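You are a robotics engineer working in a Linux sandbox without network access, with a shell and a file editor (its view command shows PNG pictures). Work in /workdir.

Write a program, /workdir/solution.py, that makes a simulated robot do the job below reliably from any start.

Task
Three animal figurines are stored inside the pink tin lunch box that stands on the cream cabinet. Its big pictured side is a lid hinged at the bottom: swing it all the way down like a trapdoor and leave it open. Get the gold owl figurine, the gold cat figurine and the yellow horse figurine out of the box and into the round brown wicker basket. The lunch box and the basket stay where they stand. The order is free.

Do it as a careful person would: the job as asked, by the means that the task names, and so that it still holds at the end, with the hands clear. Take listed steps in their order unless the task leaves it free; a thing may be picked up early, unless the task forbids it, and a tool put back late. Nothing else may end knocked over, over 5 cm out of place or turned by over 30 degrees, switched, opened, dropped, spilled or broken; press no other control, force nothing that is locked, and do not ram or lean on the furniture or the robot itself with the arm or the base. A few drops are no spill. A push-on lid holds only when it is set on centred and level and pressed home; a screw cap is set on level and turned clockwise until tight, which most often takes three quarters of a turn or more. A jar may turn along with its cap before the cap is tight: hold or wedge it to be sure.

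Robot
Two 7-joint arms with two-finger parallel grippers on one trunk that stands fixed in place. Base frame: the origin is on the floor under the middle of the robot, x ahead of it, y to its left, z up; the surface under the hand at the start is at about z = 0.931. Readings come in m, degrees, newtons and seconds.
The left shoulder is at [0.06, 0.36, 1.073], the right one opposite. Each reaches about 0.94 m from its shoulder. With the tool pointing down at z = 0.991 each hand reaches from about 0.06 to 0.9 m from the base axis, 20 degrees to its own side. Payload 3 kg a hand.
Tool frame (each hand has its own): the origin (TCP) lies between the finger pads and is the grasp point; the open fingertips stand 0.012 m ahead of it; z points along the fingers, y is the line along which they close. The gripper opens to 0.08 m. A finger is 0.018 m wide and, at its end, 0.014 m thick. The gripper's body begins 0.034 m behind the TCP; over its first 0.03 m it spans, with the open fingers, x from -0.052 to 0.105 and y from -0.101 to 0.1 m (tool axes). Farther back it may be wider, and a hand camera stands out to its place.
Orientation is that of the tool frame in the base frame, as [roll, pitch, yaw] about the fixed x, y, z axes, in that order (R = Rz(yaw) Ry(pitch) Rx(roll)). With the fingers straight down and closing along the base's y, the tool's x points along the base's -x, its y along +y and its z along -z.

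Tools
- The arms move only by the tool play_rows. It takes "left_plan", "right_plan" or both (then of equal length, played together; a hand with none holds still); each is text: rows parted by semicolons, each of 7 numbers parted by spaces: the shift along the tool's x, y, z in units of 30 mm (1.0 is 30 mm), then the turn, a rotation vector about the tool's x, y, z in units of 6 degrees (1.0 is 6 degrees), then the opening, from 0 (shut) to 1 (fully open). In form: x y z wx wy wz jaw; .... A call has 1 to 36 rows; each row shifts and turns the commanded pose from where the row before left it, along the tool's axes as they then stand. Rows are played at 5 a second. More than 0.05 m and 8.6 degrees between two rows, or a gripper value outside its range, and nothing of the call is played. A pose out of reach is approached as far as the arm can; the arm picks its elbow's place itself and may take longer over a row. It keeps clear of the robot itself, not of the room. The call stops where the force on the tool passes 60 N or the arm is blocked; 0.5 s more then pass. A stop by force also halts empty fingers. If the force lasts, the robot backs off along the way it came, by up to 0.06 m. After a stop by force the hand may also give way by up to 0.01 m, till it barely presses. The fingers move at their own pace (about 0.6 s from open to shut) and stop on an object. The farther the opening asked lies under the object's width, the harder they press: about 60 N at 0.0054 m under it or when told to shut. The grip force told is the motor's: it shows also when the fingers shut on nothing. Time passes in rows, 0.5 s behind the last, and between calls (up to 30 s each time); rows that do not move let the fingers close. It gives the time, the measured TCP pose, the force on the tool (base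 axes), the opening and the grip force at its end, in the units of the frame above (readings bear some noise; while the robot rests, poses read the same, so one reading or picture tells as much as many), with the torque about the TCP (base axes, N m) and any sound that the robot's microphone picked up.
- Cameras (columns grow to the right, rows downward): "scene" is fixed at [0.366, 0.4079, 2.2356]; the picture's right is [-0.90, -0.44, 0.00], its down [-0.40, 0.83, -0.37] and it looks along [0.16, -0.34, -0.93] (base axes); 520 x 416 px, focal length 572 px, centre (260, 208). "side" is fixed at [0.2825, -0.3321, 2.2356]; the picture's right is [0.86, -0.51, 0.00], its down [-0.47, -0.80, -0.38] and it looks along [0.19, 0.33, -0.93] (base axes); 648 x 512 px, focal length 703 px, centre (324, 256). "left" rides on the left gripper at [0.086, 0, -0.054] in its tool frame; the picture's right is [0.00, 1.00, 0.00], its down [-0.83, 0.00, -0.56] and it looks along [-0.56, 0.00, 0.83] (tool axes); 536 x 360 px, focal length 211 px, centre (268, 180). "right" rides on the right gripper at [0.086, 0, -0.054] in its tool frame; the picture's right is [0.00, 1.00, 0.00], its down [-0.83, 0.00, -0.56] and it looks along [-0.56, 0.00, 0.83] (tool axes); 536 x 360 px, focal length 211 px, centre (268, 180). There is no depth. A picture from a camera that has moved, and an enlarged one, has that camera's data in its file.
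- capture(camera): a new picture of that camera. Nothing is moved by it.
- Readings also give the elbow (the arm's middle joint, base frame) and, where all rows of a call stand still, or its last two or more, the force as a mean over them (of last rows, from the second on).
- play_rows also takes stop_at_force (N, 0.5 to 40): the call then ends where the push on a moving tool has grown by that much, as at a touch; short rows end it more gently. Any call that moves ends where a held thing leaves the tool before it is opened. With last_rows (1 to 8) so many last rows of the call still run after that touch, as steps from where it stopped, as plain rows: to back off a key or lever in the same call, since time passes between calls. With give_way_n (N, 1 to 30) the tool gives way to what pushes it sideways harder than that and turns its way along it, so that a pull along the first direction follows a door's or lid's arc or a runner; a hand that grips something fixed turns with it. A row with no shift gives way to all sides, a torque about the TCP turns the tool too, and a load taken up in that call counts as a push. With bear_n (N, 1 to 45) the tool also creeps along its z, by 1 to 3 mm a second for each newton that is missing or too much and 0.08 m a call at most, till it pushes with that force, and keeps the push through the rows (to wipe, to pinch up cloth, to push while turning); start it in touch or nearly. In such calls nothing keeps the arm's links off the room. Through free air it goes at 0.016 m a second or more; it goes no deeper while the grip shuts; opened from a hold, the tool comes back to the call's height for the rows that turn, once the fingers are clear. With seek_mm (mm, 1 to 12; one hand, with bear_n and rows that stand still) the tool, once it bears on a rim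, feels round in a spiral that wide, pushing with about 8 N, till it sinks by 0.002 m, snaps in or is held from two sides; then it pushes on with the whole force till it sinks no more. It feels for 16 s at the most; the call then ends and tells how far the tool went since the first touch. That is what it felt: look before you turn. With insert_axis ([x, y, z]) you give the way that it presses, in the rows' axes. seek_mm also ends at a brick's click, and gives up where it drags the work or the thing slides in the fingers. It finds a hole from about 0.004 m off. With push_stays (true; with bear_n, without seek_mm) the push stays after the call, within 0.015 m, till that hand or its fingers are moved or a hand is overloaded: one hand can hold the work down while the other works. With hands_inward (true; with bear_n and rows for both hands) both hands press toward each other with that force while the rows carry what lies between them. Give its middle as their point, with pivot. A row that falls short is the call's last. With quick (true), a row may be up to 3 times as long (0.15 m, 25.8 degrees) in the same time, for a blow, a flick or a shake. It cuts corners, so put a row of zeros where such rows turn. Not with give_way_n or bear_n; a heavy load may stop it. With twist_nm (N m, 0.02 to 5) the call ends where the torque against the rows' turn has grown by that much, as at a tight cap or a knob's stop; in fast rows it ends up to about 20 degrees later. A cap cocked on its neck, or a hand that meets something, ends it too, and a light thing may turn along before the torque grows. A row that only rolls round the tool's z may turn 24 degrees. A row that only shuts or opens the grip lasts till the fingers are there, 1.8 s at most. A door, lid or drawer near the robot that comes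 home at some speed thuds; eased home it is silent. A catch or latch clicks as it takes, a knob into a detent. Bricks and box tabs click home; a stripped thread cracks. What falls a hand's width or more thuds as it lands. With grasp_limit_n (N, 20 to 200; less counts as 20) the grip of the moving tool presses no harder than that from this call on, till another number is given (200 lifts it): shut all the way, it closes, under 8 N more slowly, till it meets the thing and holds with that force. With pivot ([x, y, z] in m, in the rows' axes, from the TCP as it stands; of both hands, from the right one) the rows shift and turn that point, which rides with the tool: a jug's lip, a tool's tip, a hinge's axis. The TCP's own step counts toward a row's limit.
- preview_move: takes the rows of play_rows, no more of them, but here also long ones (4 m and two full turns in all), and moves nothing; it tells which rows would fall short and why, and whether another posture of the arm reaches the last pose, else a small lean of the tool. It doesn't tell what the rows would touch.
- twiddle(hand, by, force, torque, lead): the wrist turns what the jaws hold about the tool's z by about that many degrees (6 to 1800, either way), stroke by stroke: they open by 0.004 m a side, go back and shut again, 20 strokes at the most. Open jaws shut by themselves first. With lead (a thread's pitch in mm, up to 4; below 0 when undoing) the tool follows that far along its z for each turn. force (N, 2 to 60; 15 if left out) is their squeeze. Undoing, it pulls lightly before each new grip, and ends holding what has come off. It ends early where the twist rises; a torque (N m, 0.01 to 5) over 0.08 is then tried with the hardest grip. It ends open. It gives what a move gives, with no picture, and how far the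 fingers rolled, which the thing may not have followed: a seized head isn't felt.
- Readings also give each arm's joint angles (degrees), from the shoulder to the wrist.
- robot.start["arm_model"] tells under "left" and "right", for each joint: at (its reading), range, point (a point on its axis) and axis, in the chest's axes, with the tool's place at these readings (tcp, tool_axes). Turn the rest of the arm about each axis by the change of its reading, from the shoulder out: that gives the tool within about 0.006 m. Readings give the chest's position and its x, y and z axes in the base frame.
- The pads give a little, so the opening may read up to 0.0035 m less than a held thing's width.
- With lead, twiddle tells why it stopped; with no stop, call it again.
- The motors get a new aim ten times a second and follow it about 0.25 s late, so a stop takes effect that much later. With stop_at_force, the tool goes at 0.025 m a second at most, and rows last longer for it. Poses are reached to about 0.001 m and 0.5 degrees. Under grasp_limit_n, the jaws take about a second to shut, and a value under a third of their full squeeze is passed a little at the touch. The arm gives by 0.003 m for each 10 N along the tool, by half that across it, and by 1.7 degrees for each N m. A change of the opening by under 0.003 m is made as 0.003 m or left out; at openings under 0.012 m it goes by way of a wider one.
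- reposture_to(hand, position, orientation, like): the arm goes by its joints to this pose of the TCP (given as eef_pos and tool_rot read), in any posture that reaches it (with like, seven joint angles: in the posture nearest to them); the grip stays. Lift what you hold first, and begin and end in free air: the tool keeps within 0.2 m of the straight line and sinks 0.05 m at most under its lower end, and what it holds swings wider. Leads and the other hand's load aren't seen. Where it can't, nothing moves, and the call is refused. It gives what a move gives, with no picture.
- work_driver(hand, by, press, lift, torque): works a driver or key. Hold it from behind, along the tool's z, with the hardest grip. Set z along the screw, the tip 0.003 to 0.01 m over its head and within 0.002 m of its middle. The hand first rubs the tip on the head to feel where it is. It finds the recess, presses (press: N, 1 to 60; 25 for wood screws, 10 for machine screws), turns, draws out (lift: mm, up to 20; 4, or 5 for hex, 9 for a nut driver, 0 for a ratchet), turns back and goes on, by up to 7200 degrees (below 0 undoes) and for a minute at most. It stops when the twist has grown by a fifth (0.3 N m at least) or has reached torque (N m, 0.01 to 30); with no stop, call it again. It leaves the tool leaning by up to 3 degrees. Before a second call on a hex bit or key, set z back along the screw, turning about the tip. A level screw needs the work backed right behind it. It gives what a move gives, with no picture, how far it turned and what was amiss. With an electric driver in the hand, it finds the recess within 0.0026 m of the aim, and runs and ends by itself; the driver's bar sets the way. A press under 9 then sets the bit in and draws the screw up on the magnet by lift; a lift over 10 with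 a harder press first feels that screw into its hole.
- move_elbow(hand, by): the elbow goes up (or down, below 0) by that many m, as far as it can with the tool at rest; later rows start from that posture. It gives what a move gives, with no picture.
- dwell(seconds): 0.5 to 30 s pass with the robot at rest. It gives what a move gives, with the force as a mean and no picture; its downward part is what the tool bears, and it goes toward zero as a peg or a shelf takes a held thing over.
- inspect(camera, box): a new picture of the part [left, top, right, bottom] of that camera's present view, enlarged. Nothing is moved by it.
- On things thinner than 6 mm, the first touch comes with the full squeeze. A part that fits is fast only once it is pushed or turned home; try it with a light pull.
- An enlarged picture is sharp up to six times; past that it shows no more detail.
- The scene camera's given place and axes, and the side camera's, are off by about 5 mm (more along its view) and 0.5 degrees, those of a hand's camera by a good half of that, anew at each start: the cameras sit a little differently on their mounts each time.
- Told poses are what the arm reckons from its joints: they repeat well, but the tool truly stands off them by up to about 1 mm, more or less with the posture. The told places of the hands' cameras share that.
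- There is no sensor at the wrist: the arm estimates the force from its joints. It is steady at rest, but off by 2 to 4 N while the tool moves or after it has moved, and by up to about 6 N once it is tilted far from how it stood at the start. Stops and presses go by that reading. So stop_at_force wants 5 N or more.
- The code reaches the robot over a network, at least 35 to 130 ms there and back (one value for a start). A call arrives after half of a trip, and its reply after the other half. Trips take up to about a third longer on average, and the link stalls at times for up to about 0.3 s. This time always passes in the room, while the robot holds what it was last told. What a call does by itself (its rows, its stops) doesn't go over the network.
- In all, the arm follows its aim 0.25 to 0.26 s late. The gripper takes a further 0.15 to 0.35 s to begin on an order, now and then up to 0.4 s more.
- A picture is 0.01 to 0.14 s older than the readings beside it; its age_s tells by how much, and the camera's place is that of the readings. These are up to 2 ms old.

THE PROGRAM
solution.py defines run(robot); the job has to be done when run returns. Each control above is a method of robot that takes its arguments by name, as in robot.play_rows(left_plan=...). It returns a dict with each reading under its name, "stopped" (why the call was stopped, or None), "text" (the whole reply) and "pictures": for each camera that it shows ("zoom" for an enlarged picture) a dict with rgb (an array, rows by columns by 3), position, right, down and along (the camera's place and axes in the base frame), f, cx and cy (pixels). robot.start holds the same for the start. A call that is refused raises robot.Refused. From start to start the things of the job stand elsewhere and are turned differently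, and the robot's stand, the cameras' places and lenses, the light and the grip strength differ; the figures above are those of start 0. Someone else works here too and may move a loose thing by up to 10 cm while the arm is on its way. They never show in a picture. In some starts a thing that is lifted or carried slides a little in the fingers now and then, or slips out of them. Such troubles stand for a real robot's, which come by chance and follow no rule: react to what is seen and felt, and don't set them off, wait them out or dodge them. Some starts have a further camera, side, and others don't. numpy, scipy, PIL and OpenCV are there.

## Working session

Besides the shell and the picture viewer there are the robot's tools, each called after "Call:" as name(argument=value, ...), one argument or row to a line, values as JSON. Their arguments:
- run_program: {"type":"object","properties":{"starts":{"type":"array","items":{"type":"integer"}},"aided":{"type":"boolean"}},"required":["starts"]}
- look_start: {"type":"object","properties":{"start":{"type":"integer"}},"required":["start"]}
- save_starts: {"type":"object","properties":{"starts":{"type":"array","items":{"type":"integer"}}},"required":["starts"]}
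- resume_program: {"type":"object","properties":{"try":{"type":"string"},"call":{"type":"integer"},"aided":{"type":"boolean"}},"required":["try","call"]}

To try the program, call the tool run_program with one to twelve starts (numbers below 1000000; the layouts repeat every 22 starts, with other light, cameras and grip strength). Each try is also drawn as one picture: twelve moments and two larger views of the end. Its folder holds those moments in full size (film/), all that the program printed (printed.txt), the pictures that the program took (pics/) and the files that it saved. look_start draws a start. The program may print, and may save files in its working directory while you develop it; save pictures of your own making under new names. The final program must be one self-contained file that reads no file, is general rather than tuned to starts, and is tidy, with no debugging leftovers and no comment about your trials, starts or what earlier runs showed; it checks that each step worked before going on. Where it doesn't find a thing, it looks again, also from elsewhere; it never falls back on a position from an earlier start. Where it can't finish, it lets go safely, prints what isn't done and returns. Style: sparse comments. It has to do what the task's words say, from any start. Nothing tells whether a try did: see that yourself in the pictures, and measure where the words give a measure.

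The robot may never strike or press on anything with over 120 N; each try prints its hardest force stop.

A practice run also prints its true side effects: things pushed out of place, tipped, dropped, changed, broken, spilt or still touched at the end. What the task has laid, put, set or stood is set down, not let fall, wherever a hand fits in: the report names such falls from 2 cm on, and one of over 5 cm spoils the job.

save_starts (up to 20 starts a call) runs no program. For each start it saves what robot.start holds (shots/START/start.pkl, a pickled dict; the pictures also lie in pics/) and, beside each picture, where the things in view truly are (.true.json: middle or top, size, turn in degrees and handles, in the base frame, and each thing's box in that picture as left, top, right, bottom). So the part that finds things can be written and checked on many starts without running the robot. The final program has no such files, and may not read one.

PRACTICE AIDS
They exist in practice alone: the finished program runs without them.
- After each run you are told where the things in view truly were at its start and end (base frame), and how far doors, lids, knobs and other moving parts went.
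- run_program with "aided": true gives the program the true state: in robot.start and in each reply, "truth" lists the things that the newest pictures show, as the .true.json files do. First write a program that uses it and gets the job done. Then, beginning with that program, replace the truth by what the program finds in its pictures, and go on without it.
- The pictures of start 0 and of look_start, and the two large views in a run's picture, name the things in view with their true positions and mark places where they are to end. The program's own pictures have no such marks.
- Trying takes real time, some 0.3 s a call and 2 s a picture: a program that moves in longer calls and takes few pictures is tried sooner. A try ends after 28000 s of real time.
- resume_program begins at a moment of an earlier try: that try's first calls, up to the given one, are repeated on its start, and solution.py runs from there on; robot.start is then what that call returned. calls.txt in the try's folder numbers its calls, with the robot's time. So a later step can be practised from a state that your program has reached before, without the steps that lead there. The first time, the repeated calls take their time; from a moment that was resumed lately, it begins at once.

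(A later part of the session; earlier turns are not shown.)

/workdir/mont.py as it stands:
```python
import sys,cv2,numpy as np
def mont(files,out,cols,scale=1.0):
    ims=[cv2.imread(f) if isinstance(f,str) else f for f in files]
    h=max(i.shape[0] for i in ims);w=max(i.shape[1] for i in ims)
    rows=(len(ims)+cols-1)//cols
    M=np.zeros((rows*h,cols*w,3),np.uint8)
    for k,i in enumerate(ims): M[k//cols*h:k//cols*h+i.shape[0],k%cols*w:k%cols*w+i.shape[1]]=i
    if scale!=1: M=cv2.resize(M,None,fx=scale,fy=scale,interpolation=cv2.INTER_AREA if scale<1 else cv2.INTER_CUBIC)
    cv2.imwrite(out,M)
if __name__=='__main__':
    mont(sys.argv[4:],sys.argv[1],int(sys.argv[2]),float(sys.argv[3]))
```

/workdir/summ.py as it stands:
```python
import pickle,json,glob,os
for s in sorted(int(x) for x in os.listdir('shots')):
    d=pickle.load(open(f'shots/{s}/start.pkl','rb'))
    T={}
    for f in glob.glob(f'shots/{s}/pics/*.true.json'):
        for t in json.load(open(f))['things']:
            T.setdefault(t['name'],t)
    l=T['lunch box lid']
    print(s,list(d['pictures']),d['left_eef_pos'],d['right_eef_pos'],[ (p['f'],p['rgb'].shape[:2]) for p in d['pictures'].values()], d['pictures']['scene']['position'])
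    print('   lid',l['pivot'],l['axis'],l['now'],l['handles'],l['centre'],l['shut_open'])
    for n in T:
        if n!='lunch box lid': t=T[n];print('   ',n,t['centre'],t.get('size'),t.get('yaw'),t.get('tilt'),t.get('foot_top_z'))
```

View /workdir/v/a.png

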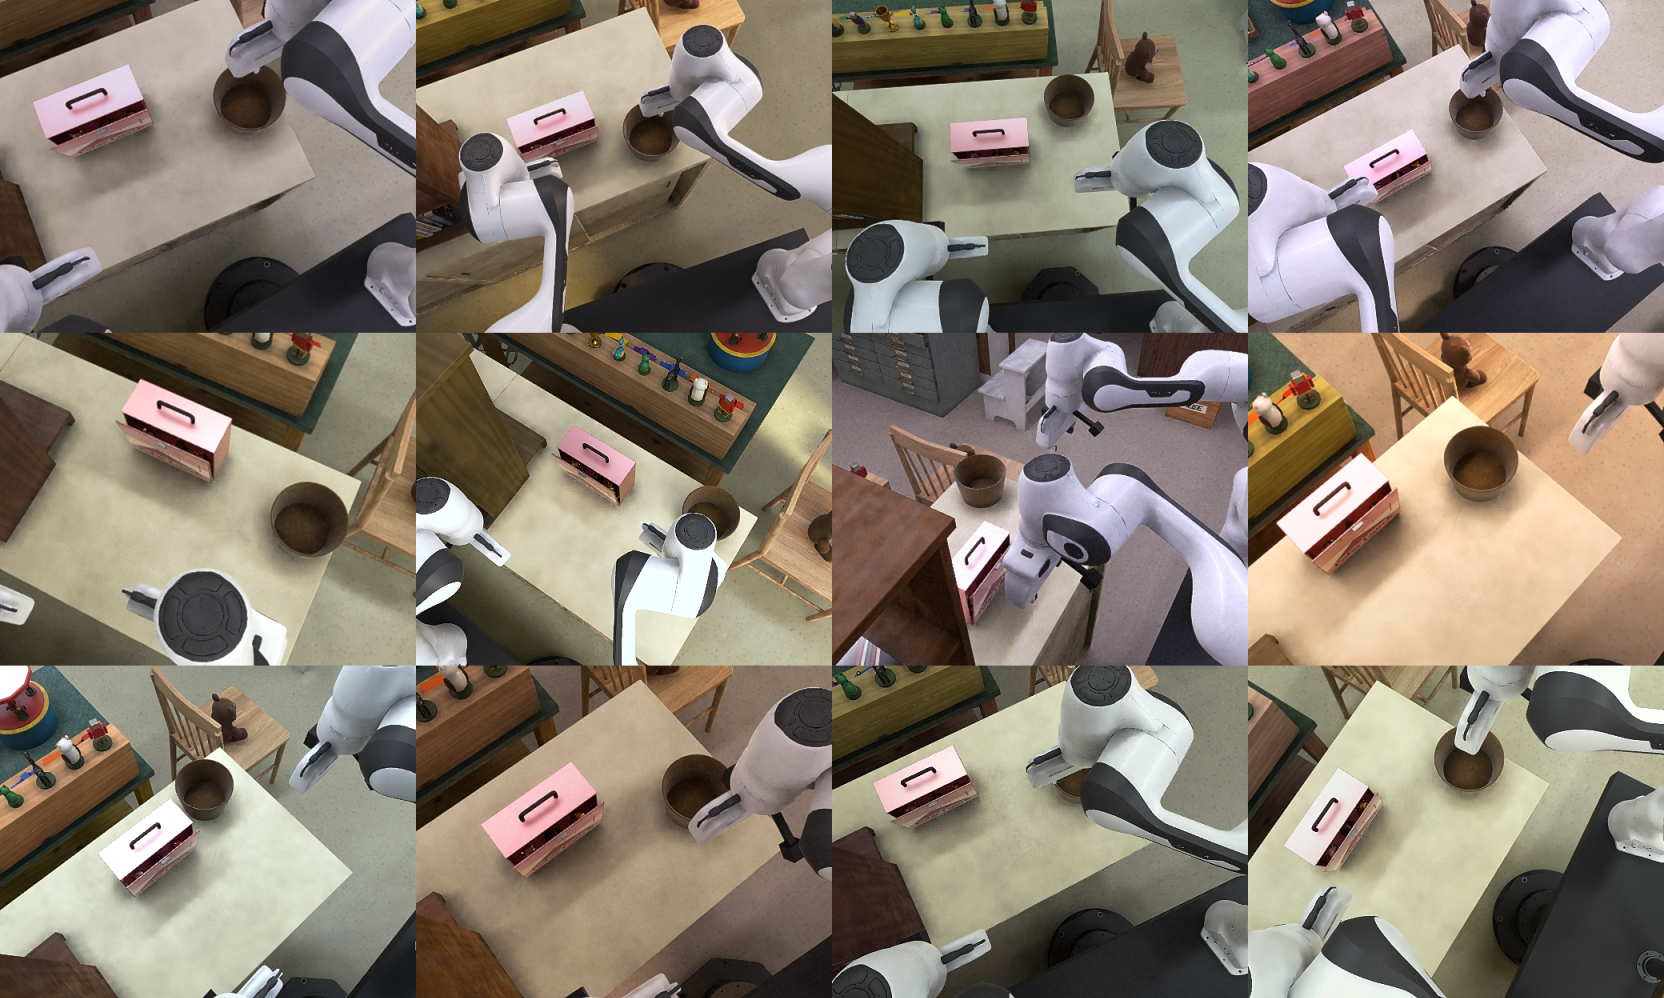

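View /workdir/v/b.png

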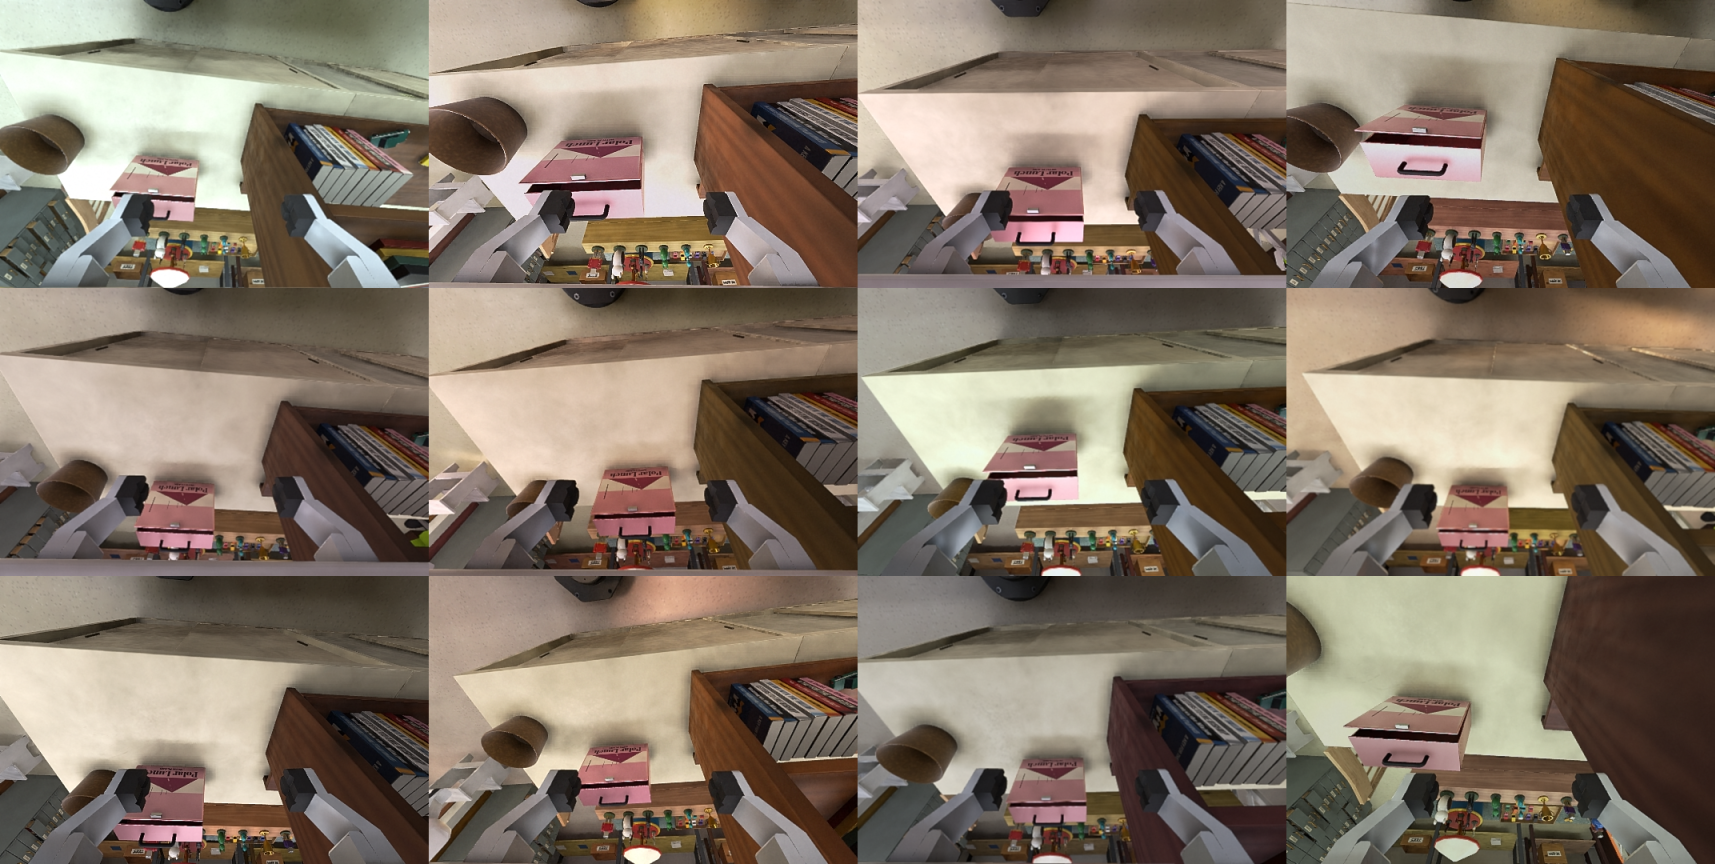

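```bash
cd /workdir; python3 mont.py v/a.png 2 1 shots/19/pics/000_{scene,side,left,right}.png; python3 summ.py | grep -A8 -E '^(19|20|21) '
```

```text
19 ['scene', 'right', 'left', 'side'] [0.4849, 0.0122, 1.2729] [0.3846, -0.4023, 1.3404] [(513.2, (416, 520)), (211.0, (360, 536)), (211.0, (360, 536)), (703.4, (512, 648))] [ 0.5484 -0.0382  1.9255]
   lid [0.766, -0.334, 0.937] [-0.62, -0.79, 0.0] 7.0 [[0.745, -0.318, 1.095]] [0.758, -0.327, 1.021] [0.0, 90.0]
    owl figurine [0.824, -0.297, 0.977] [0.043, 0.041, 0.084] -128.0 0 [0.935, 1.019]
    wicker basket [0.461, -0.486, 0.982] [0.159, 0.155, 0.1] -142.0 0 [0.932, 1.032]
    horse figurine [0.79, -0.353, 0.973] [0.043, 0.064, 0.077] -128.0 0 [0.935, 1.012]
    cat figurine [0.745, -0.4, 0.98] [0.048, 0.046, 0.091] -128.0 0 [0.935, 1.026]
    paperback book [0.758, 0.122, 1.064] [0.105, 0.021, 0.173] -38.0 0 [0.977, 1.151]
20 ['scene', 'right', 'left', 'side'] [0.4045, 0.2679, 1.3157] [0.471, -0.116, 1.2971] [(540.1, (416, 520)), (211.0, (360, 536)), (211.0, (360, 536)), (684.9, (512, 648))] [0.3814 0.044  1.9258]
   lid [0.663, 0.189, 0.938] [0.0, -1.0, 0.0] 7.1 [[0.637, 0.189, 1.095]] [0.652, 0.189, 1.021] [0.0, 90.0]
    owl figurine [0.686, 0.254, 0.977] [0.042, 0.04, 0.083] -90.0 0 [0.936, 1.019]
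    wicker basket [0.667, -0.104, 0.98] [0.169, 0.165, 0.093] -36.0 0 [0.933, 1.026]
    horse figurine [0.694, 0.189, 0.974] [0.042, 0.063, 0.075] -90.0 0 [0.936, 1.011]
    cat figurine [0.688, 0.124, 0.981] [0.047, 0.045, 0.089] -90.0 0 [0.936, 1.025]
    paperback book [0.497, 0.541, 1.062] [0.109, 0.021, 0.168] 0.0 0 [0.978, 1.147]
    lunch box [0.706, 0.189, 1.034] [0.209, 0.084, 0.201] -90.0 0 [0.933, 1.135]
21 ['scene', 'right', 'left', 'side'] [0.5956, 0.2486, 1.2859] [0.5273, -0.2171, 1.332] [(496.9, (416, 520)), (211.0, (360, 536)), (211.0, (360, 536)), (607.4, (512, 648))] [0.447  0.0705 1.9289]
   lid [0.723, 0.061, 0.928] [-0.08, -1.0, 0.0] 7.0 [[0.697, 0.063, 1.082]] [0.712, 0.062, 1.01] [0.0, 90.0]
    owl figurine [0.75, 0.124, 0.969] [0.044, 0.042, 0.086] -95.0 0 [0.926, 1.012]
    wicker basket [0.561, -0.226, 0.971] [0.17, 0.165, 0.096] -168.0 0 [0.923, 1.019]
    horse figurine [0.753, 0.059, 0.965] [0.044, 0.065, 0.078] -95.0 0 [0.926, 1.004]
    cat figurine [0.742, -0.005, 0.972] [0.049, 0.047, 0.092] -95.0 0 [0.926, 1.018]
    lunch box [0.766, 0.058, 1.022] [0.206, 0.082, 0.198] -95.0 0 [0.923, 1.121]
22 ['scene', 'right', 'left', 'side'] [0.4229, 0.2363, 1.2542] [0.5877, -0.1375, 1.2485] [(571.5, (416, 520)), (211.0, (360, 536)), (211.0, (360, 536)), (703.4, (512, 648))] [0.4786 0.2732 1.9258]
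   lid [0.733, 0.187, 0.936] [-0.03, -1.0, 0.0] 7.0 [[0.706, 0.188, 1.096]] [0.722, 0.187, 1.021] [0.0, 90.0]
```

View /workdir/v/a.png

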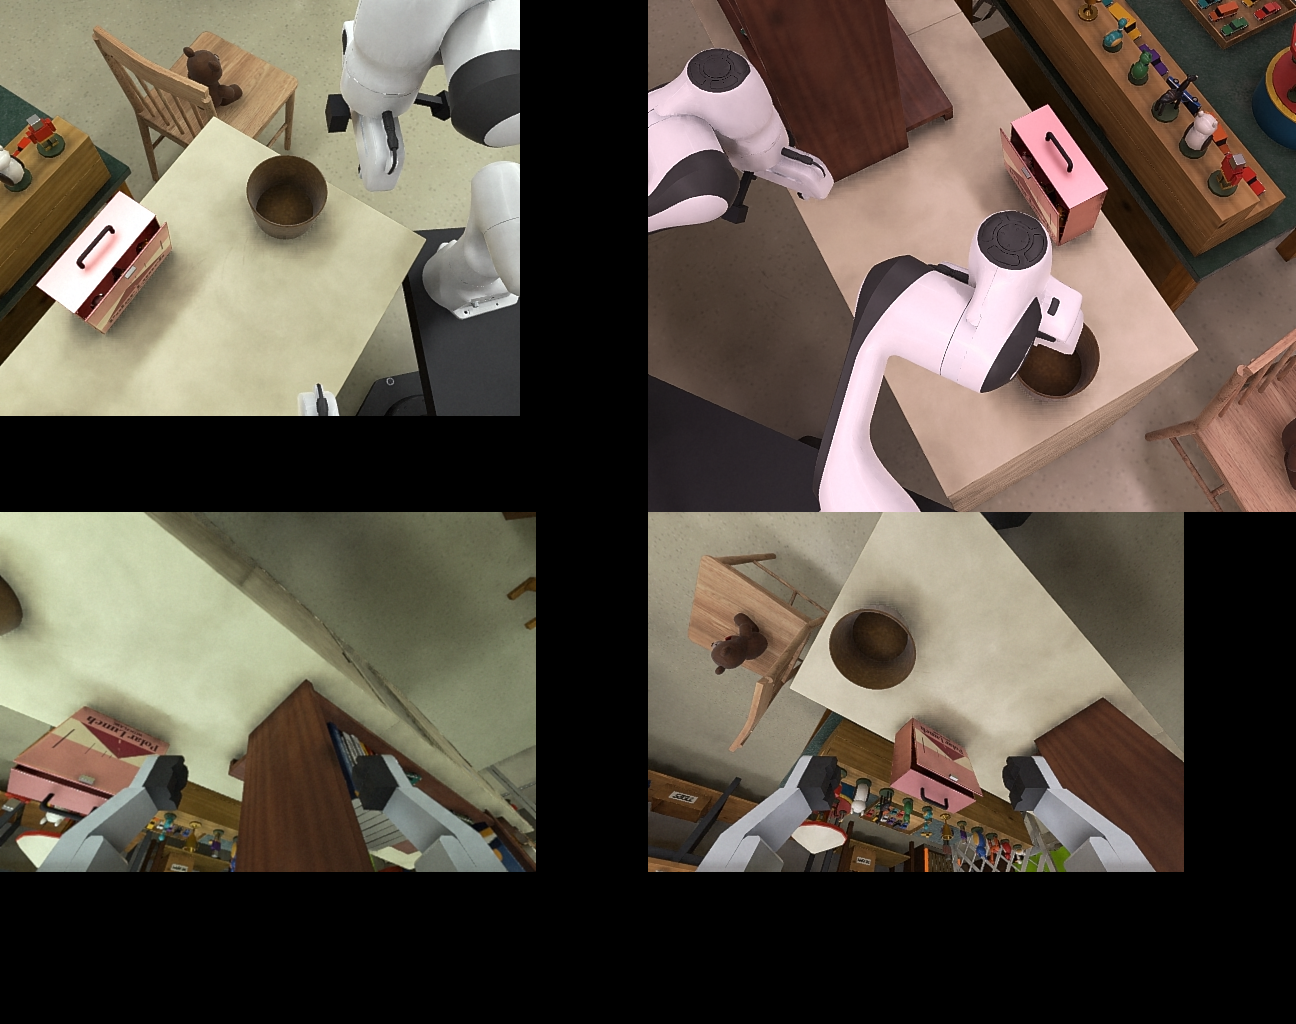

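```bash
cd /workdir; mkdir -p dev; cat > dev/base0.py <<'E'
import numpy as np, cv2, pickle, time
from scipy.spatial.transform import Rotation as Rot, Slerp
np.set_printoptions(precision=4, suppress=True, linewidth=200)
UP=np.array([0,0,1.])
def unit(v): v=np.asarray(v,float); return v/np.linalg.norm(v)
def frame(z,x):
    z=unit(z); x=unit(np.asarray(x,float)-z*np.dot(x,z)); return np.column_stack([x,np.cross(z,x),z])
class Bot:
    def __init__(s,robot):
        s.r=robot; s.last=dict(robot.start); s.jaw={h:min(1,s.last[h+'_gripper_width']/0.08) for h in('left','right')}; s.n=0
    def note(s,rep):
        s.last.update(rep); return rep
    def pose(s,h):
        return np.array(s.last[h+'_eef_pos']),Rot.from_euler('xyz',s.last[h+'_tool_rot'],degrees=True).as_matrix()
    def show(s,h,tag=''):
        l=s.last; print(tag,h,l['clock'],l[h+'_eef_pos'],l[h+'_tool_rot'],'F',l[h+'_ft_force'],'w',l[h+'_gripper_width'],l[h+'_grasp_force'],'q',l[h+'_joint angles'],l['stopped'])
    def go(s,h,pts,step=0.03,turn=7,jaw=None,**kw):
        p,R=s.pose(h); rows=[]
        if jaw is not None: s.jaw[h]=jaw
        for P,Q in pts:
            Q=R if Q is None else Q; P=np.asarray(P,float)
            w=Rot.from_matrix(R.T@Q).as_rotvec(degrees=True)
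            n=max(1,int(np.ceil(max(np.linalg.norm(P-p)/step,np.linalg.norm(w)/turn))))
            d=(P-p)/n; dR=Rot.from_rotvec(w/n,degrees=True).as_matrix()
            for i in range(n):
                rows.append(list(R.T@d/0.03)+list(w/n/6)+[s.jaw[h]]); R=R@dR
            p=P
        for i in range(0,len(rows),36):
            rep=s.note(s.r.play_rows(**{h+'_plan':'; '.join(' '.join('%.5f'%v for v in r) for r in rows[i:i+36])},**kw))
            if rep['stopped']: break
        s.show(h,'go err %s'%((s.pose(h)[0]-p)*1000).round(1))
        return rep
    def pic(s,cam,box=None):
        rep=s.r.capture(camera=cam) if box is None else s.r.inspect(camera=cam,box=[int(v) for v in box])
        s.note(rep)
        return list(rep['pictures'].values())[0]
def proj(c,P):
    d=np.asarray(P)-c['position']; z=d@c['along']
    return np.stack([c['cx']+c['f']*(d@c['right'])/z,c['cy']+c['f']*(d@c['down'])/z],-1)
def truth(rep): 
    t=rep['truth']
    if isinstance(t,dict): t=t.get('things',t)
    return {x['name']:x for x in t}
E
cat > dev/e1.py <<'E'
def run(robot):
    b=Bot(robot); print(robot.start['truth']); T=truth(robot.start)
    print([a for a in dir(robot) if not a.startswith('_')])
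    rep=b.go('right',[([0.45,-0.15,1.35],frame([0,0,-1],[-1,0,0]))]); print(rep['text'],rep.keys(),list(rep['pictures']))
    rep=b.go('left',[([0.38,0.2,1.30],frame([0,0,-1],[-1,0,0])),([0.43,0.15,1.36],frame([0,-0.83,-0.56],[0,1,-1]))])
    c=b.pic('left'); print(b.last['text'])
    u=proj(c,[0.43,-0.15,1.40]); c=b.pic('left',[u[0]-90,u[1]-60,u[0]+90,u[1]+60]); print(b.last['text'],{k:v for k,v in c.items() if k!='rgb'},c['rgb'].shape)
    for x in([0,1,0],[-1,0,0],[0,-1,0]):
        b.go('right',[([0.45,-0.15,1.35],frame([0,0,-1],x))])
        if x[0]==0: b.pic('left',[u[0]-90,u[1]-60,u[0]+90,u[1]+60])
    sc=robot.start['pictures']['scene']; u=proj(sc,T['lunch box lid']['handles'][0])
    b.pic('scene',[u[0]-75,u[1]-60,u[0]+75,u[1]+60])
    print(robot.preview_move(right_plan='0 0 5 0 0 0 1; -20 0 0 0 0 0 1'))
E
cat dev/base0.py dev/e1.py > solution.py
```

```text
(no output)
```

Call:
run_program(
  starts=[0],
  aided=true,
)

```text
start 0: the program ran to its end; ended at 16 s after 11 calls; force stops 0; side effects: lunch box lid was not taken as far as it goes; picture: runs/003_start0/film.png
truly, at the start (base frame, m): lunch box lid middle [0.722, 0.187, 1.021], turned to 7.0 degrees (shut 0.0, open 90.0); owl figurine middle [0.759, 0.251, 0.976], turned -92.0 degrees; wicker basket middle [0.591, -0.178, 0.978], turned 177.0 degrees; horse figurine middle [0.765, 0.186, 0.972], turned -92.0 degrees; cat figurine middle [0.756, 0.121, 0.979], turned -92.0 degrees; paperback book middle [0.538, 0.475, 1.064], turned -2.0 degrees; paperback book middle [0.544, 0.498, 1.064], turned -2.0 degrees; paperback book middle [0.543, 0.521, 1.064], turned -2.0 degrees; paperback book middle [0.538, 0.544, 1.064], turned -2.0 degrees; paperback book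 middle [0.542, 0.569, 1.064], turned -2.0 degrees; paperback book middle [0.541, 0.592, 1.064], turned -2.0 degrees
truly, at the end (base frame, m): lunch box lid middle [0.722, 0.187, 1.021], turned to 7.0 degrees (shut 0.0, open 90.0); owl figurine middle [0.759, 0.251, 0.976], turned -92.0 degrees; wicker basket middle [0.591, -0.178, 0.978], turned 177.0 degrees; horse figurine middle [0.765, 0.186, 0.972], turned -92.0 degrees; cat figurine middle [0.756, 0.121, 0.979], turned -92.0 degrees
truly, parts that move: lunch box lid turns from 0 (shut) to 90 (open) degrees: 7 at the start, 7 to 7 on the way, 7 at the end
ef_pos', 'right_tool_rot', 'right_ft_force', 'right_wrist_torque', 'right_gripper_width', 'right_grasp_force', 'right_joint angles', 'right_elbow', "right joints allow a turn about the tool's z of", 'chest position', 'chest axes', 'truth', 'pictures']) []
go err [-16.5  -7.5   1.9] left 6.1 [0.4135, 0.1425, 1.3619] [-179.6, 55.1, 91.8] F [0.7, 0.8, 1.9] w 0.08 0.0 q [45.4, -40.3, -22.1, 126.1, 36.6, 67.9, -70.5] stopped in row 17 (left hand): the arm was blocked (hand on something outside); the commanded pose is now the measured one
taken
2.98 times; it has an f, cx and cy of its own {'position': array([0.4108, 0.2369, 1.3224]), 'right': array([ 0.9997,  0.0259, -0.0043]), 'down': array([ 0.0046, -0.0102,  0.9999]), 'along': array([ 0.0259, -0.9996, -0.0103]), 'f': 628.2, 'cx': 256.1, 'cy': 49.0, 'age_s': 0.021} (360, 536, 3)
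go err [0.2 0.4 0.5] right 9.4 [0.4502, -0.1496, 1.3505] [-179.9, 0.3, 89.7] F [1.6, -2.9, -1.6] w 0.08 0.1 q [8.1, -16.0, 16.0, 93.6, 4.2, 102.0, 114.6] None
go err [-0.2  0.4  0.6] right 12.6 [0.4498, -0.1496, 1.3506] [179.9, 0.0, -179.4] F [-0.4, -1.3, -1.2] w 0.08 0.1 q [18.5, -15.7, 7.8, 93.9, 2.2, 101.6, 25.8] None
go err [-0.2  0.3  0.8] right 15.7 [0.4498, -0.1497, 1.3508] [179.8, 0.0, -90.3] F [1.8, -2.4, -1.1] w 0.08 0.1 q [28.0, -15.3, 0.2, 93.6, 0.2, 101.9, -61.4] None
{'stopped': None, 'text': 'right hand would fall short: row 2 (row 2: the arm would meet the other arm; short by 0.37 m and 0.0 degrees; no clear posture reaches the last pose from here)', 'right hand would fall short': 'row 2 (row 2: the arm would meet the other arm; short by 0.37 m and 0.0 degrees; no clear posture reaches the last pose from here)', 'truth': [{'name': 'lunch box lid', 'centre': [0.722, 0.187, 1.021], 'handles': [[0.706, 0.188, 1.096]], 'moves': 'turns', 'axis': [-0.03, -1.0, 0.0], 'pivot': [0.733, 0.187, 0.936], 'now': 7.0, 'shut_open': [0.0, 90.0]}, {'name': 'owl figurine', 'centre': [0.759, 0.251, 0.976], 'size': [0.043, 0.041, 0.084], 'yaw': -92.0, 'tilt': 0, 'foot_top_z': [0.934, 1.018]}, {'name': 'wicker basket', 'centre': [0.591, -0.178, 0.978], 'size': [0.162, 0.158, 0.094], 'yaw': 177.0, 'tilt': 0, 'foot_top_z': [0.931, 1.024]}, {'name': 'horse figurine', 'centre': [0.765, 0.186, 0.972], 'size': [0.043, 0.064, 0.077], 'yaw': -92.0, 'tilt': 0, 'foot_top_z': [0.934, 1.01]}, {'name': 'cat figurine', 'centre': [0.756, 0.121, 0.979], 'size': [0.048, 0.046, 0.091], 'yaw': -92.0, 'tilt': 0, 'foot_top_z': [0.934, 1.024]}], 'pictures': {}}
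```

```bash
cd /workdir; ls runs runs/003_start0 runs/003_start0/pics runs/003_start0/film; cut -c1-900 runs/003_start0/printed.txt | head -40; cut -c1-200 runs/003_start0/calls.txt; python3 mont.py v/a.png 3 1 $(ls runs/003_start0/pics/*.png | grep -v 000_)
```

```text
runs:
003_start0

runs/003_start0:
calls.txt
film
film.png
pics
printed.txt
solution.py

runs/003_start0/film:
00_0s.png
01_0s.png
02_6s.png
03_6s.png
04_6s.png
05_6s.png
06_13s.png
07_13s.png
08_13s.png
09_13s.png
10_16s.png
11_16s.png

runs/003_start0/pics:
000_left.json
000_left.png
000_right.json
000_right.png
000_scene.json
000_scene.png
000_side.json
000_side.png
004_left.json
004_left.png
005_zoom.json
005_zoom.png
007_zoom.json
007_zoom.png
011_zoom.json
011_zoom.png
012_zoom.json
012_zoom.png
[{'name': 'lunch box lid', 'centre': [0.722, 0.187, 1.021], 'handles': [[0.706, 0.188, 1.096]], 'moves': 'turns', 'axis': [-0.03, -1.0, 0.0], 'pivot': [0.733, 0.187, 0.936], 'now': 7.0, 'shut_open': [0.0, 90.0]}, {'name': 'owl figurine', 'centre': [0.759, 0.251, 0.976], 'size': [0.043, 0.041, 0.084], 'yaw': -92.0, 'tilt': 0, 'foot_top_z': [0.934, 1.018]}, {'name': 'wicker basket', 'centre': [0.591, -0.178, 0.978], 'size': [0.162, 0.158, 0.094], 'yaw': 177.0, 'tilt': 0, 'foot_top_z': [0.931, 1.024]}, {'name': 'horse figurine', 'centre': [0.765, 0.186, 0.972], 'size': [0.043, 0.064, 0.077], 'yaw': -92.0, 'tilt': 0, 'foot_top_z': [0.934, 1.01]}, {'name': 'cat figurine', 'centre': [0.756, 0.121, 0.979], 'size': [0.048, 0.046, 0.091], 'yaw': -92.0, 'tilt': 0, 'foot_top_z': [0.934, 1.024]}, {'name': 'paperback book', 'centre': [0.538, 0.475, 1.064], 'size': [0.108, 0.021, 0.176], 'yaw': -2.0, 
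['Refused', 'start']
go err [ 0.3  0.  -0.7] right 1.2 [0.4503, -0.15, 1.3493] [180.0, 0.1, 179.9] F [0.6, -0.9, -2.7] w 0.08 0.0 q [19.6, -15.7, 6.9, 94.1, 1.8, 101.4, 26.7] None
clock: 1.2
left_eef_pos: [0.4207, 0.2426, 1.3041]
left_tool_rot: [-180.0, 0.2, 179.9]
left_ft_force: [-0.4, 0.3, -0.2]
left_wrist_torque: [-0.09, 0.0, 0.07]
left_gripper_width: 0.08
left_grasp_force: 0.0
left_joint angles: [8.4, -29.6, 6.7, 113.3, 3.2, 96.0, 14.5]
left_elbow: [-0.0251, 0.3629, 1.388]
right_eef_pos: [0.4503, -0.15, 1.3493]
right_tool_rot: [180.0, 0.1, 179.9]
right_ft_force: [0.6, -0.9, -2.7]
right_wrist_torque: [0.17, 0.03, 0.11]
right_gripper_width: 0.08
right_grasp_force: 0.0
right_joint angles: [19.6, -15.7, 6.9, 94.1, 1.8, 101.4, 26.7]
right_elbow: [0.0501, -0.3531, 1.3989]
right joints allow a turn about the tool's z of: [90.0, -240.0]
chest position: [0.0002, -0.0002, 1.0728]
chest axes: [[1.0, 0.0, -0.0003], [0.0, 1.0, 0.0], [0.0003, 0.0, 1.0]] dict_keys(['stopped', 'text', 'clock', 'left_eef_pos', 'left_tool_rot', 'left_ft_force', 'left_wrist_torque', 'left_gripper_width', 'left_grasp_force', 'left_joint angles', 'left_elbow', 'right_eef_pos', 'right_tool_rot', 'right_ft_force', 'right_wrist_torque', 'right_gripper_width', 'right_grasp_force', 'right_joint angles', 'right_elbow', "right joints allow a turn about the tool's z of", 'chest position', 'chest axes', 'truth', 'pictures']) []
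go err [-16.5  -7.5   1.9] left 6.1 [0.4135, 0.1425, 1.3619] [-179.6, 55.1, 91.8] F [0.7, 0.8, 1.9] w 0.08 0.0 q [45.4, -40.3, -22.1, 126.1, 36.6, 67.9, -70.5] stopped in row 17 (left hand): the arm was blocked (hand on something outside); the commanded pose is now the measured one
taken
2.98 times; it has an f, cx and cy of its own {'position': array([0.4108, 0.2369, 1.3224]), 'right': array([ 0.9997,  0.0259, -0.0043]), 'down': array([ 0.0046, -0.0102,  0.9999]), 'along': array([ 0.0259, -0.9996, -0.0103]), 'f': 628.2, 'cx': 256.1, 'cy': 49.0, 'age_s': 0.021} (360, 536, 3)
go err [0.2 0.4 0.5] right 9.4 [0.4502, -0.1496, 1.3505] [-179.9, 0.3, 89.7] F [1.6, -2.9, -1.6] w 0.08 0.1 q [8.1, -16.0, 16.0, 93.6, 4.2, 102.0, 114.6] None
go err [-0.2  0.4  0.6] right 12.6 [0.4498, -0.1496, 1.3506] [179.9, 0.0, -179.4] F [-0.4, -1.3, -1.2] w 0.08 0.1 q [18.5, -15.7, 7.8, 93.9, 2.2, 101.6, 25.8] None
go err [-0.2  0.3  0.8] right 15.7 [0.4498, -0.1497, 1.3508] [179.8, 0.0, -90.3] F [1.8, -2.4, -1.1] w 0.08 0.1 q [28.0, -15.3, 0.2, 93.6, 0.2, 101.9, -61.4] None
{'stopped': None, 'text': 'right hand would fall short: row 2 (row 2: the arm would meet the other arm; short by 0.37 m and 0.0 degrees; no clear posture reaches the last pose from here)', 'right hand would fall short': 'row 2 (row 2: the arm would meet the other arm; short by 0.37 m and 0.0 degrees; no clear posture reaches the last pose from here)', 'truth': [{'name': 'lunch box lid', 'centre': [0.722, 0.187, 1.021], 'handles': [[0.706, 0.188, 1.096]], 'moves': 'turns', 'axis': [-0.03, -1.0, 0.0], 'pivot': [0.733, 0.187, 0.936], 'now': 7.0, 'shut_open': [0.0, 90.0]}, {'name': 'owl figurine', 'centre': [0.759, 0.251, 0.976], 'size': [0.043, 0.041, 0.084], 'yaw': -92.0, 'tilt': 0, 'foot_top_z': [0.934, 1.018]}, {'name': 'wicker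 basket', 'centre': [0.591, -0.178, 0.978], 'size': [0.162, 0.158, 0.094], 'yaw': 177.0, 'tilt': 0, 'foot_top_z': [0.931, 1.024]}, {'name': 'horse figurine', 'cent
1 1.2 s play_rows
2 6.1 s play_rows
3 6.2 s capture
4 6.2 s inspect
5 9.4 s play_rows
6 9.4 s inspect
7 12.6 s play_rows
8 15.7 s play_rows
9 15.8 s inspect
10 15.8 s inspect
11 15.8 s preview_move
```

View /workdir/runs/003_start0/film.png

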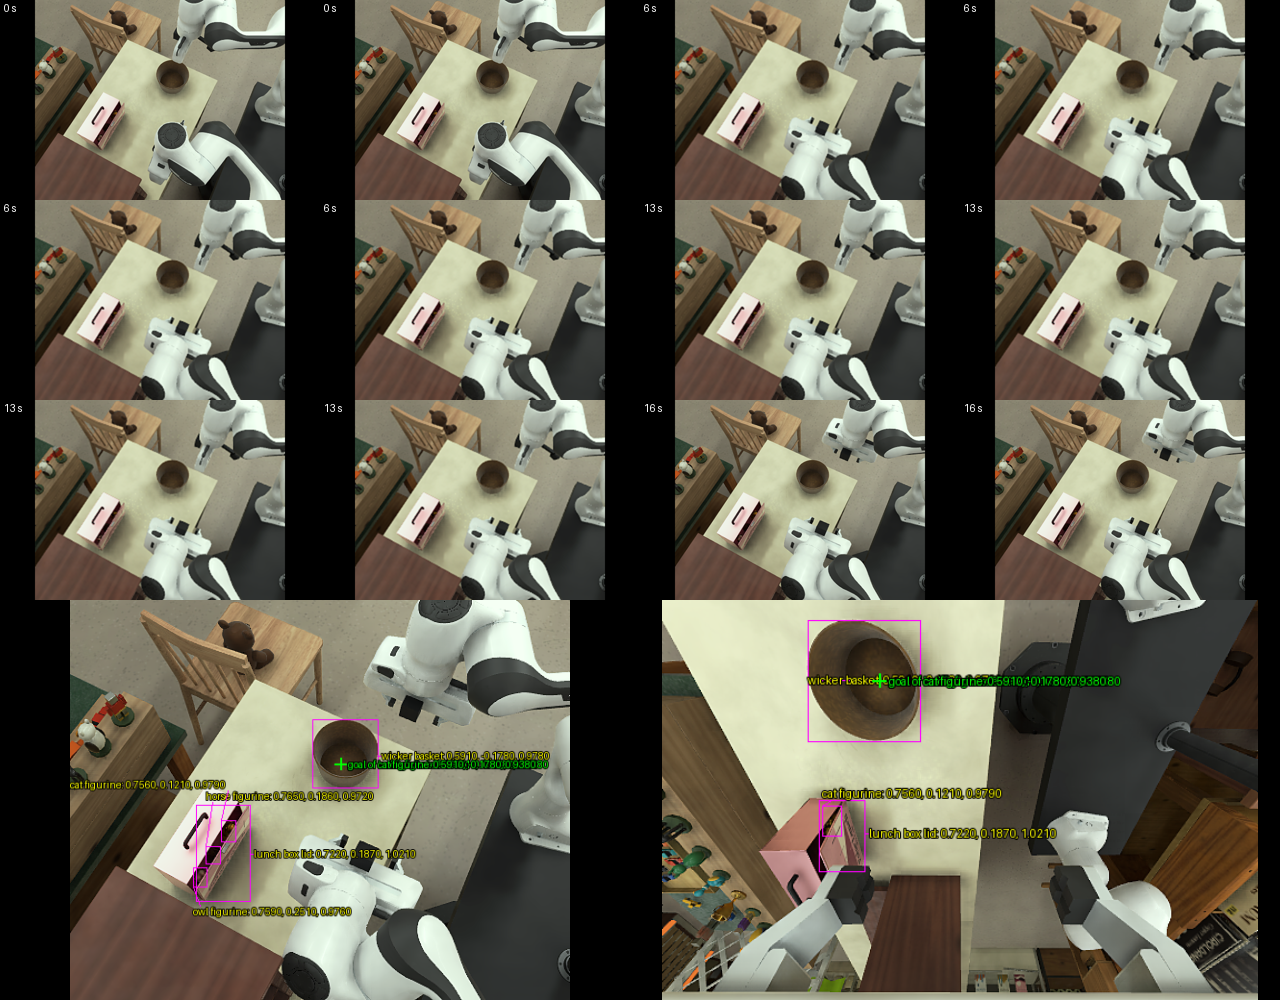

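View /workdir/v/a.png

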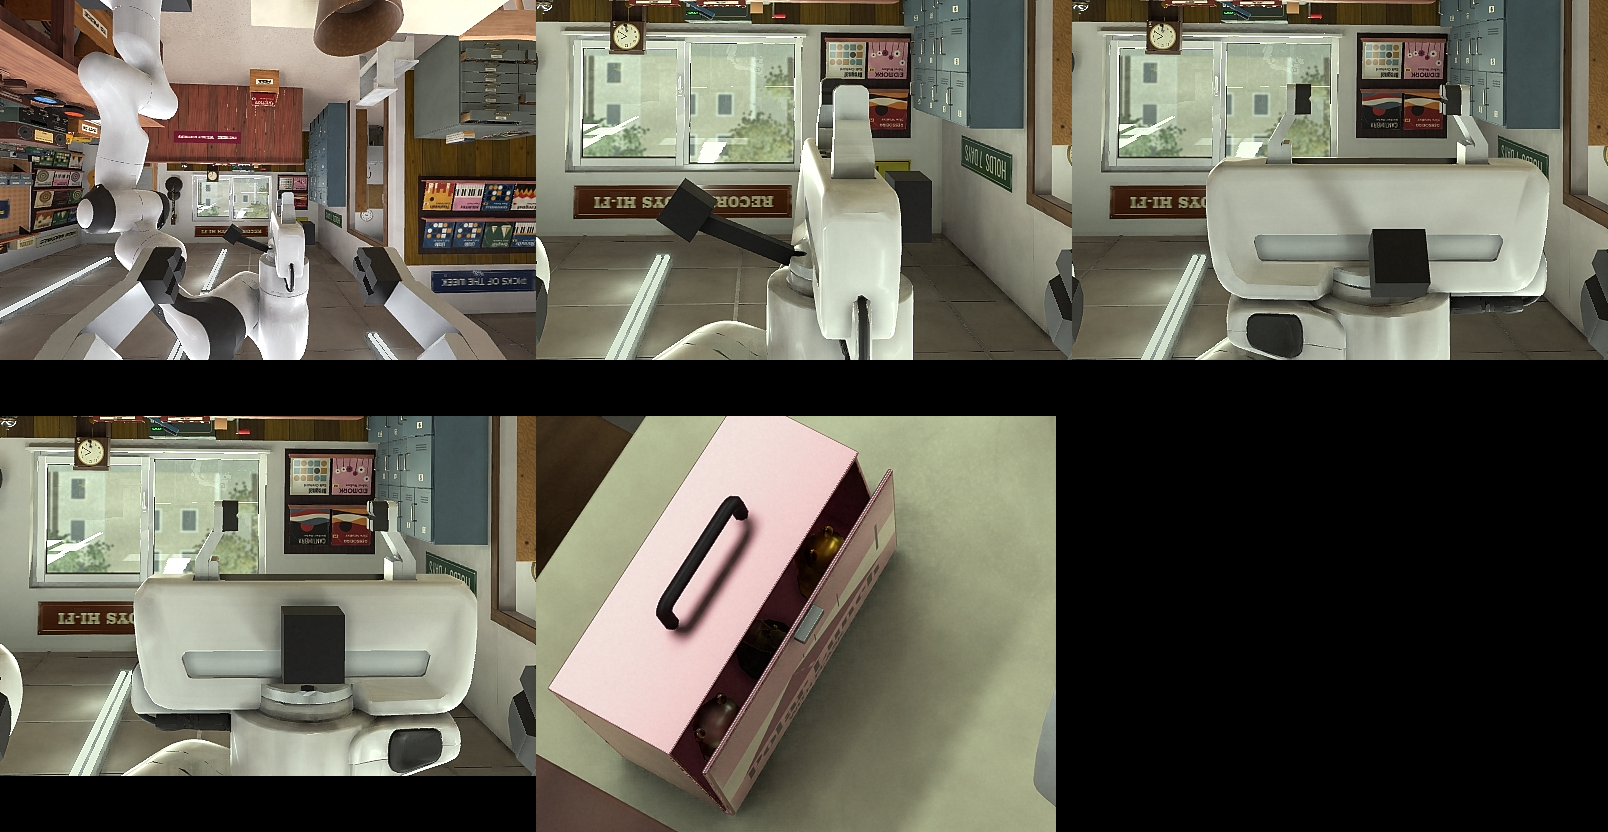

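```bash
cd /workdir; cat > dev/e2.py <<'E'
def run(robot):
    b=Bot(robot); T=truth(robot.start); l=T['lunch box lid']; piv=np.array(l['pivot']); L=2*np.linalg.norm(np.array(l['centre'])-piv)
    ax=unit(l['axis']); u=np.cross(ax,UP); print(u,L)
    e=lambda a:u*np.sin(np.radians(a))+UP*np.cos(np.radians(a)); m=lambda a:e(a-90)
    w=0.03; h='left'
    def at(a,t,d=0.010,off=0.004):
        tip=piv+(L-d)*e(a)+off*m(a)
        return tip+0.012*e(t)-w/2*m(t),frame(-e(t),ax)
    b.go('right',[([0.4,-0.3,1.35],None)])
    b.go(h,[([0.45,0.15,1.3],None),at(7,10,-0.08)],jaw=w/0.08)
    b.pic(h)
    b.go(h,[at(7,10,-0.01)]); b.pic(h)
    b.go(h,[at(7,10)],stop_at_force=6); b.pic(h)
    sc=robot.start['pictures']['side']; c=proj(sc,piv+0.05*UP+0.03*u)
    a0=7
    for a in(25,45,65,80,90):
        b.go(h,[at(x,10+(x-7)*0.2) for x in np.linspace(a0,a,8)[1:]]); a0=a
        b.pic('side',[c[0]-100,c[1]-80,c[0]+100,c[1]+80]); T=truth(b.last); print(a,T['lunch box lid'],T.get('lunch box'))
    p,R=b.pose(h); b.go(h,[(p+0.1*UP,None)],jaw=1); b.pic(h)
    b.go(h,[(piv+0.16*u+0.13*UP,frame(-e(20),u))]); b.pic(h); b.pic(h,[268-100,110,268+100,245])
    b.go(h,[(piv+0.12*u+0.11*UP,frame(-e(35),u))]); c=b.pic(h); x=proj(c,piv+0.045*UP-0.025*u); b.pic(h,[x[0]-100,x[1]-67,x[0]+100,x[1]+67])
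    for n in('owl','horse','cat'):
        x=proj(c,truth(robot.start)[n+' figurine']['centre']); b.pic(h,[x[0]-35,x[1]-45,x[0]+35,x[1]+45])
    b.go(h,[(piv+0.10*u+0.11*UP+0.08*ax,frame(-e(35)-0.3*ax,u+0.5*ax))]); c=b.pic(h); x=proj(c,piv+0.045*UP-0.025*u); b.pic(h,[x[0]-100,x[1]-67,x[0]+100,x[1]+67])
E
cat dev/base0.py dev/e2.py > solution.py
cat > dev/shelf.py <<'E'
import json,glob,numpy as np
for s in range(22):
    B=[];T={}
    for k in (s,s+22):
      for f in glob.glob(f'shots/{k}/pics/*.true.json'):
        for t in json.load(open(f))['things']:
            T[t['name']]=t
            if t['name']=='paperback book':B.append(t['centre'])
    l=T['lunch box lid'];p=np.array(l['pivot']);a=np.radians(T['owl figurine']['yaw']+90);n=np.array([np.cos(a),np.sin(a),0]);v=np.array([-n[1],n[0],0])
    B=np.array(B)-p;k=np.argmin(B@v);bs=np.array(T['wicker basket']['centre'])-p
    print(s,p[:2],round(np.degrees(a)),'shelf corner n,v',round(np.mean(B@n)-0.088,3),round(B[k]@v-0.103,3),'basket',round(bs@n,3),round(bs@v,3),'figs',[(round((np.array(T[x+' figurine']['centre'])-p)@n,3).item(),round((np.array(T[x+' figurine']['centre'])-p)@v,3).item()) for x in('owl','horse','cat')])
E
python3 dev/shelf.py
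```

```text
0 [0.733 0.187] -2 shelf corner n,v -0.292 0.178 basket -0.129 -0.37 figs [(0.024, 0.065), (0.032, 0.0), (0.025, -0.064)]
1 [0.706 0.132] -6 shelf corner n,v -0.228 0.25 basket -0.056 -0.334 figs [(0.024, 0.065), (0.032, -0.001), (0.024, -0.066)]
2 [0.592 0.171] 4 shelf corner n,v -0.128 0.25 basket -0.059 -0.254 figs [(0.025, 0.064), (0.033, -0.0), (0.025, -0.066)]
3 [0.634 0.225] 0 shelf corner n,v -0.179 0.249 basket 0.189 -0.251 figs [(0.024, 0.065), (0.024, 0.0), (0.025, -0.065)]
4 [0.778 0.037] -4 shelf corner n,v -0.286 0.31 basket 0.002 -0.277 figs [(0.026, 0.065), (0.033, 0.0), (0.026, -0.064)]
5 [0.548 0.091] -4 shelf corner n,v -0.134 0.251 basket 0.076 -0.309 figs [(0.023, 0.065), (0.03, 0.0), (0.024, -0.065)]
6 [0.603 0.111] -4 shelf corner n,v -0.124 0.25 basket -0.089 -0.337 figs [(0.023, 0.066), (0.032, 0.0), (0.025, -0.064)]
7 [0.845 0.091] -4 shelf corner n,v -0.336 0.25 basket -0.012 -0.336 figs [(0.025, 0.065), (0.032, 0.0), (0.024, -0.065)]
8 [0.716 0.277] 4 shelf corner n,v -0.291 0.185 basket 0.108 -0.355 figs [(0.024, 0.066), (0.032, 0.001), (0.025, -0.065)]
9 [0.723 0.105] -2 shelf corner n,v -0.252 0.25 basket -0.022 -0.294 figs [(0.024, 0.065), (0.031, 0.0), (0.025, -0.064)]
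10 [0.585 0.215] 2 shelf corner n,v -0.137 0.249 basket 0.25 -0.315 figs [(0.022, 0.064), (0.03, -0.0), (0.025, -0.065)]
11 [0.85  0.191] -2 shelf corner n,v -0.357 0.248 basket -0.064 -0.303 figs [(0.024, 0.065), (0.032, 0.0), (0.024, -0.065)]
12 [0.773 0.083] -3 shelf corner n,v -0.285 0.286 basket 0.094 -0.224 figs [(0.025, 0.065), (0.032, -0.0), (0.023, -0.065)]
13 [0.675 0.255] 6 shelf corner n,v -0.258 0.249 basket -0.093 -0.302 figs [(0.023, 0.065), (0.031, -0.0), (0.025, -0.065)]
14 [0.778 0.08 ] -5 shelf corner n,v -0.287 0.221 basket -0.175 -0.24 figs [(0.024, 0.065), (0.032, -0.0), (0.026, -0.065)]
15 [0.628 0.129] 0 shelf corner n,v -0.131 0.25 basket -0.081 -0.254 figs [(0.024, 0.065), (0.032, 0.0), (0.024, -0.065)]
16 [0.663 0.125] 0 shelf corner n,v -0.185 0.251 basket -0.01 -0.292 figs [(0.024, 0.065), (0.032, 0.0), (0.024, -0.065)]
17 [0.781 0.131] 1 shelf corner n,v -0.29 0.312 basket 0.021 -0.248 figs [(0.023, 0.066), (0.031, 0.0), (0.024, -0.064)]
18 [0.699 0.279] 2 shelf corner n,v -0.294 0.177 basket -0.087 -0.373 figs [(0.022, 0.065), (0.03, -0.0), (0.025, -0.065)]
19 [ 0.766 -0.334] -38 shelf corner n,v -0.374 0.251 basket -0.147 -0.308 figs [(0.023, 0.065), (0.031, -0.0), (0.024, -0.065)]
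20 [0.663 0.189] 0 shelf corner n,v -0.253 0.249 basket 0.004 -0.293 figs [(0.023, 0.065), (0.031, 0.0), (0.025, -0.065)]Traceback (most recent call last):
  File "/workdir/dev/shelf.py", line 10, in <module>
    B=np.array(B)-p;k=np.argmin(B@v);bs=np.array(T['wicker basket']['centre'])-p
      ~~~~~~~~~~~^~
ValueError: operands could not be broadcast together with shapes (0,) (3,) 
```

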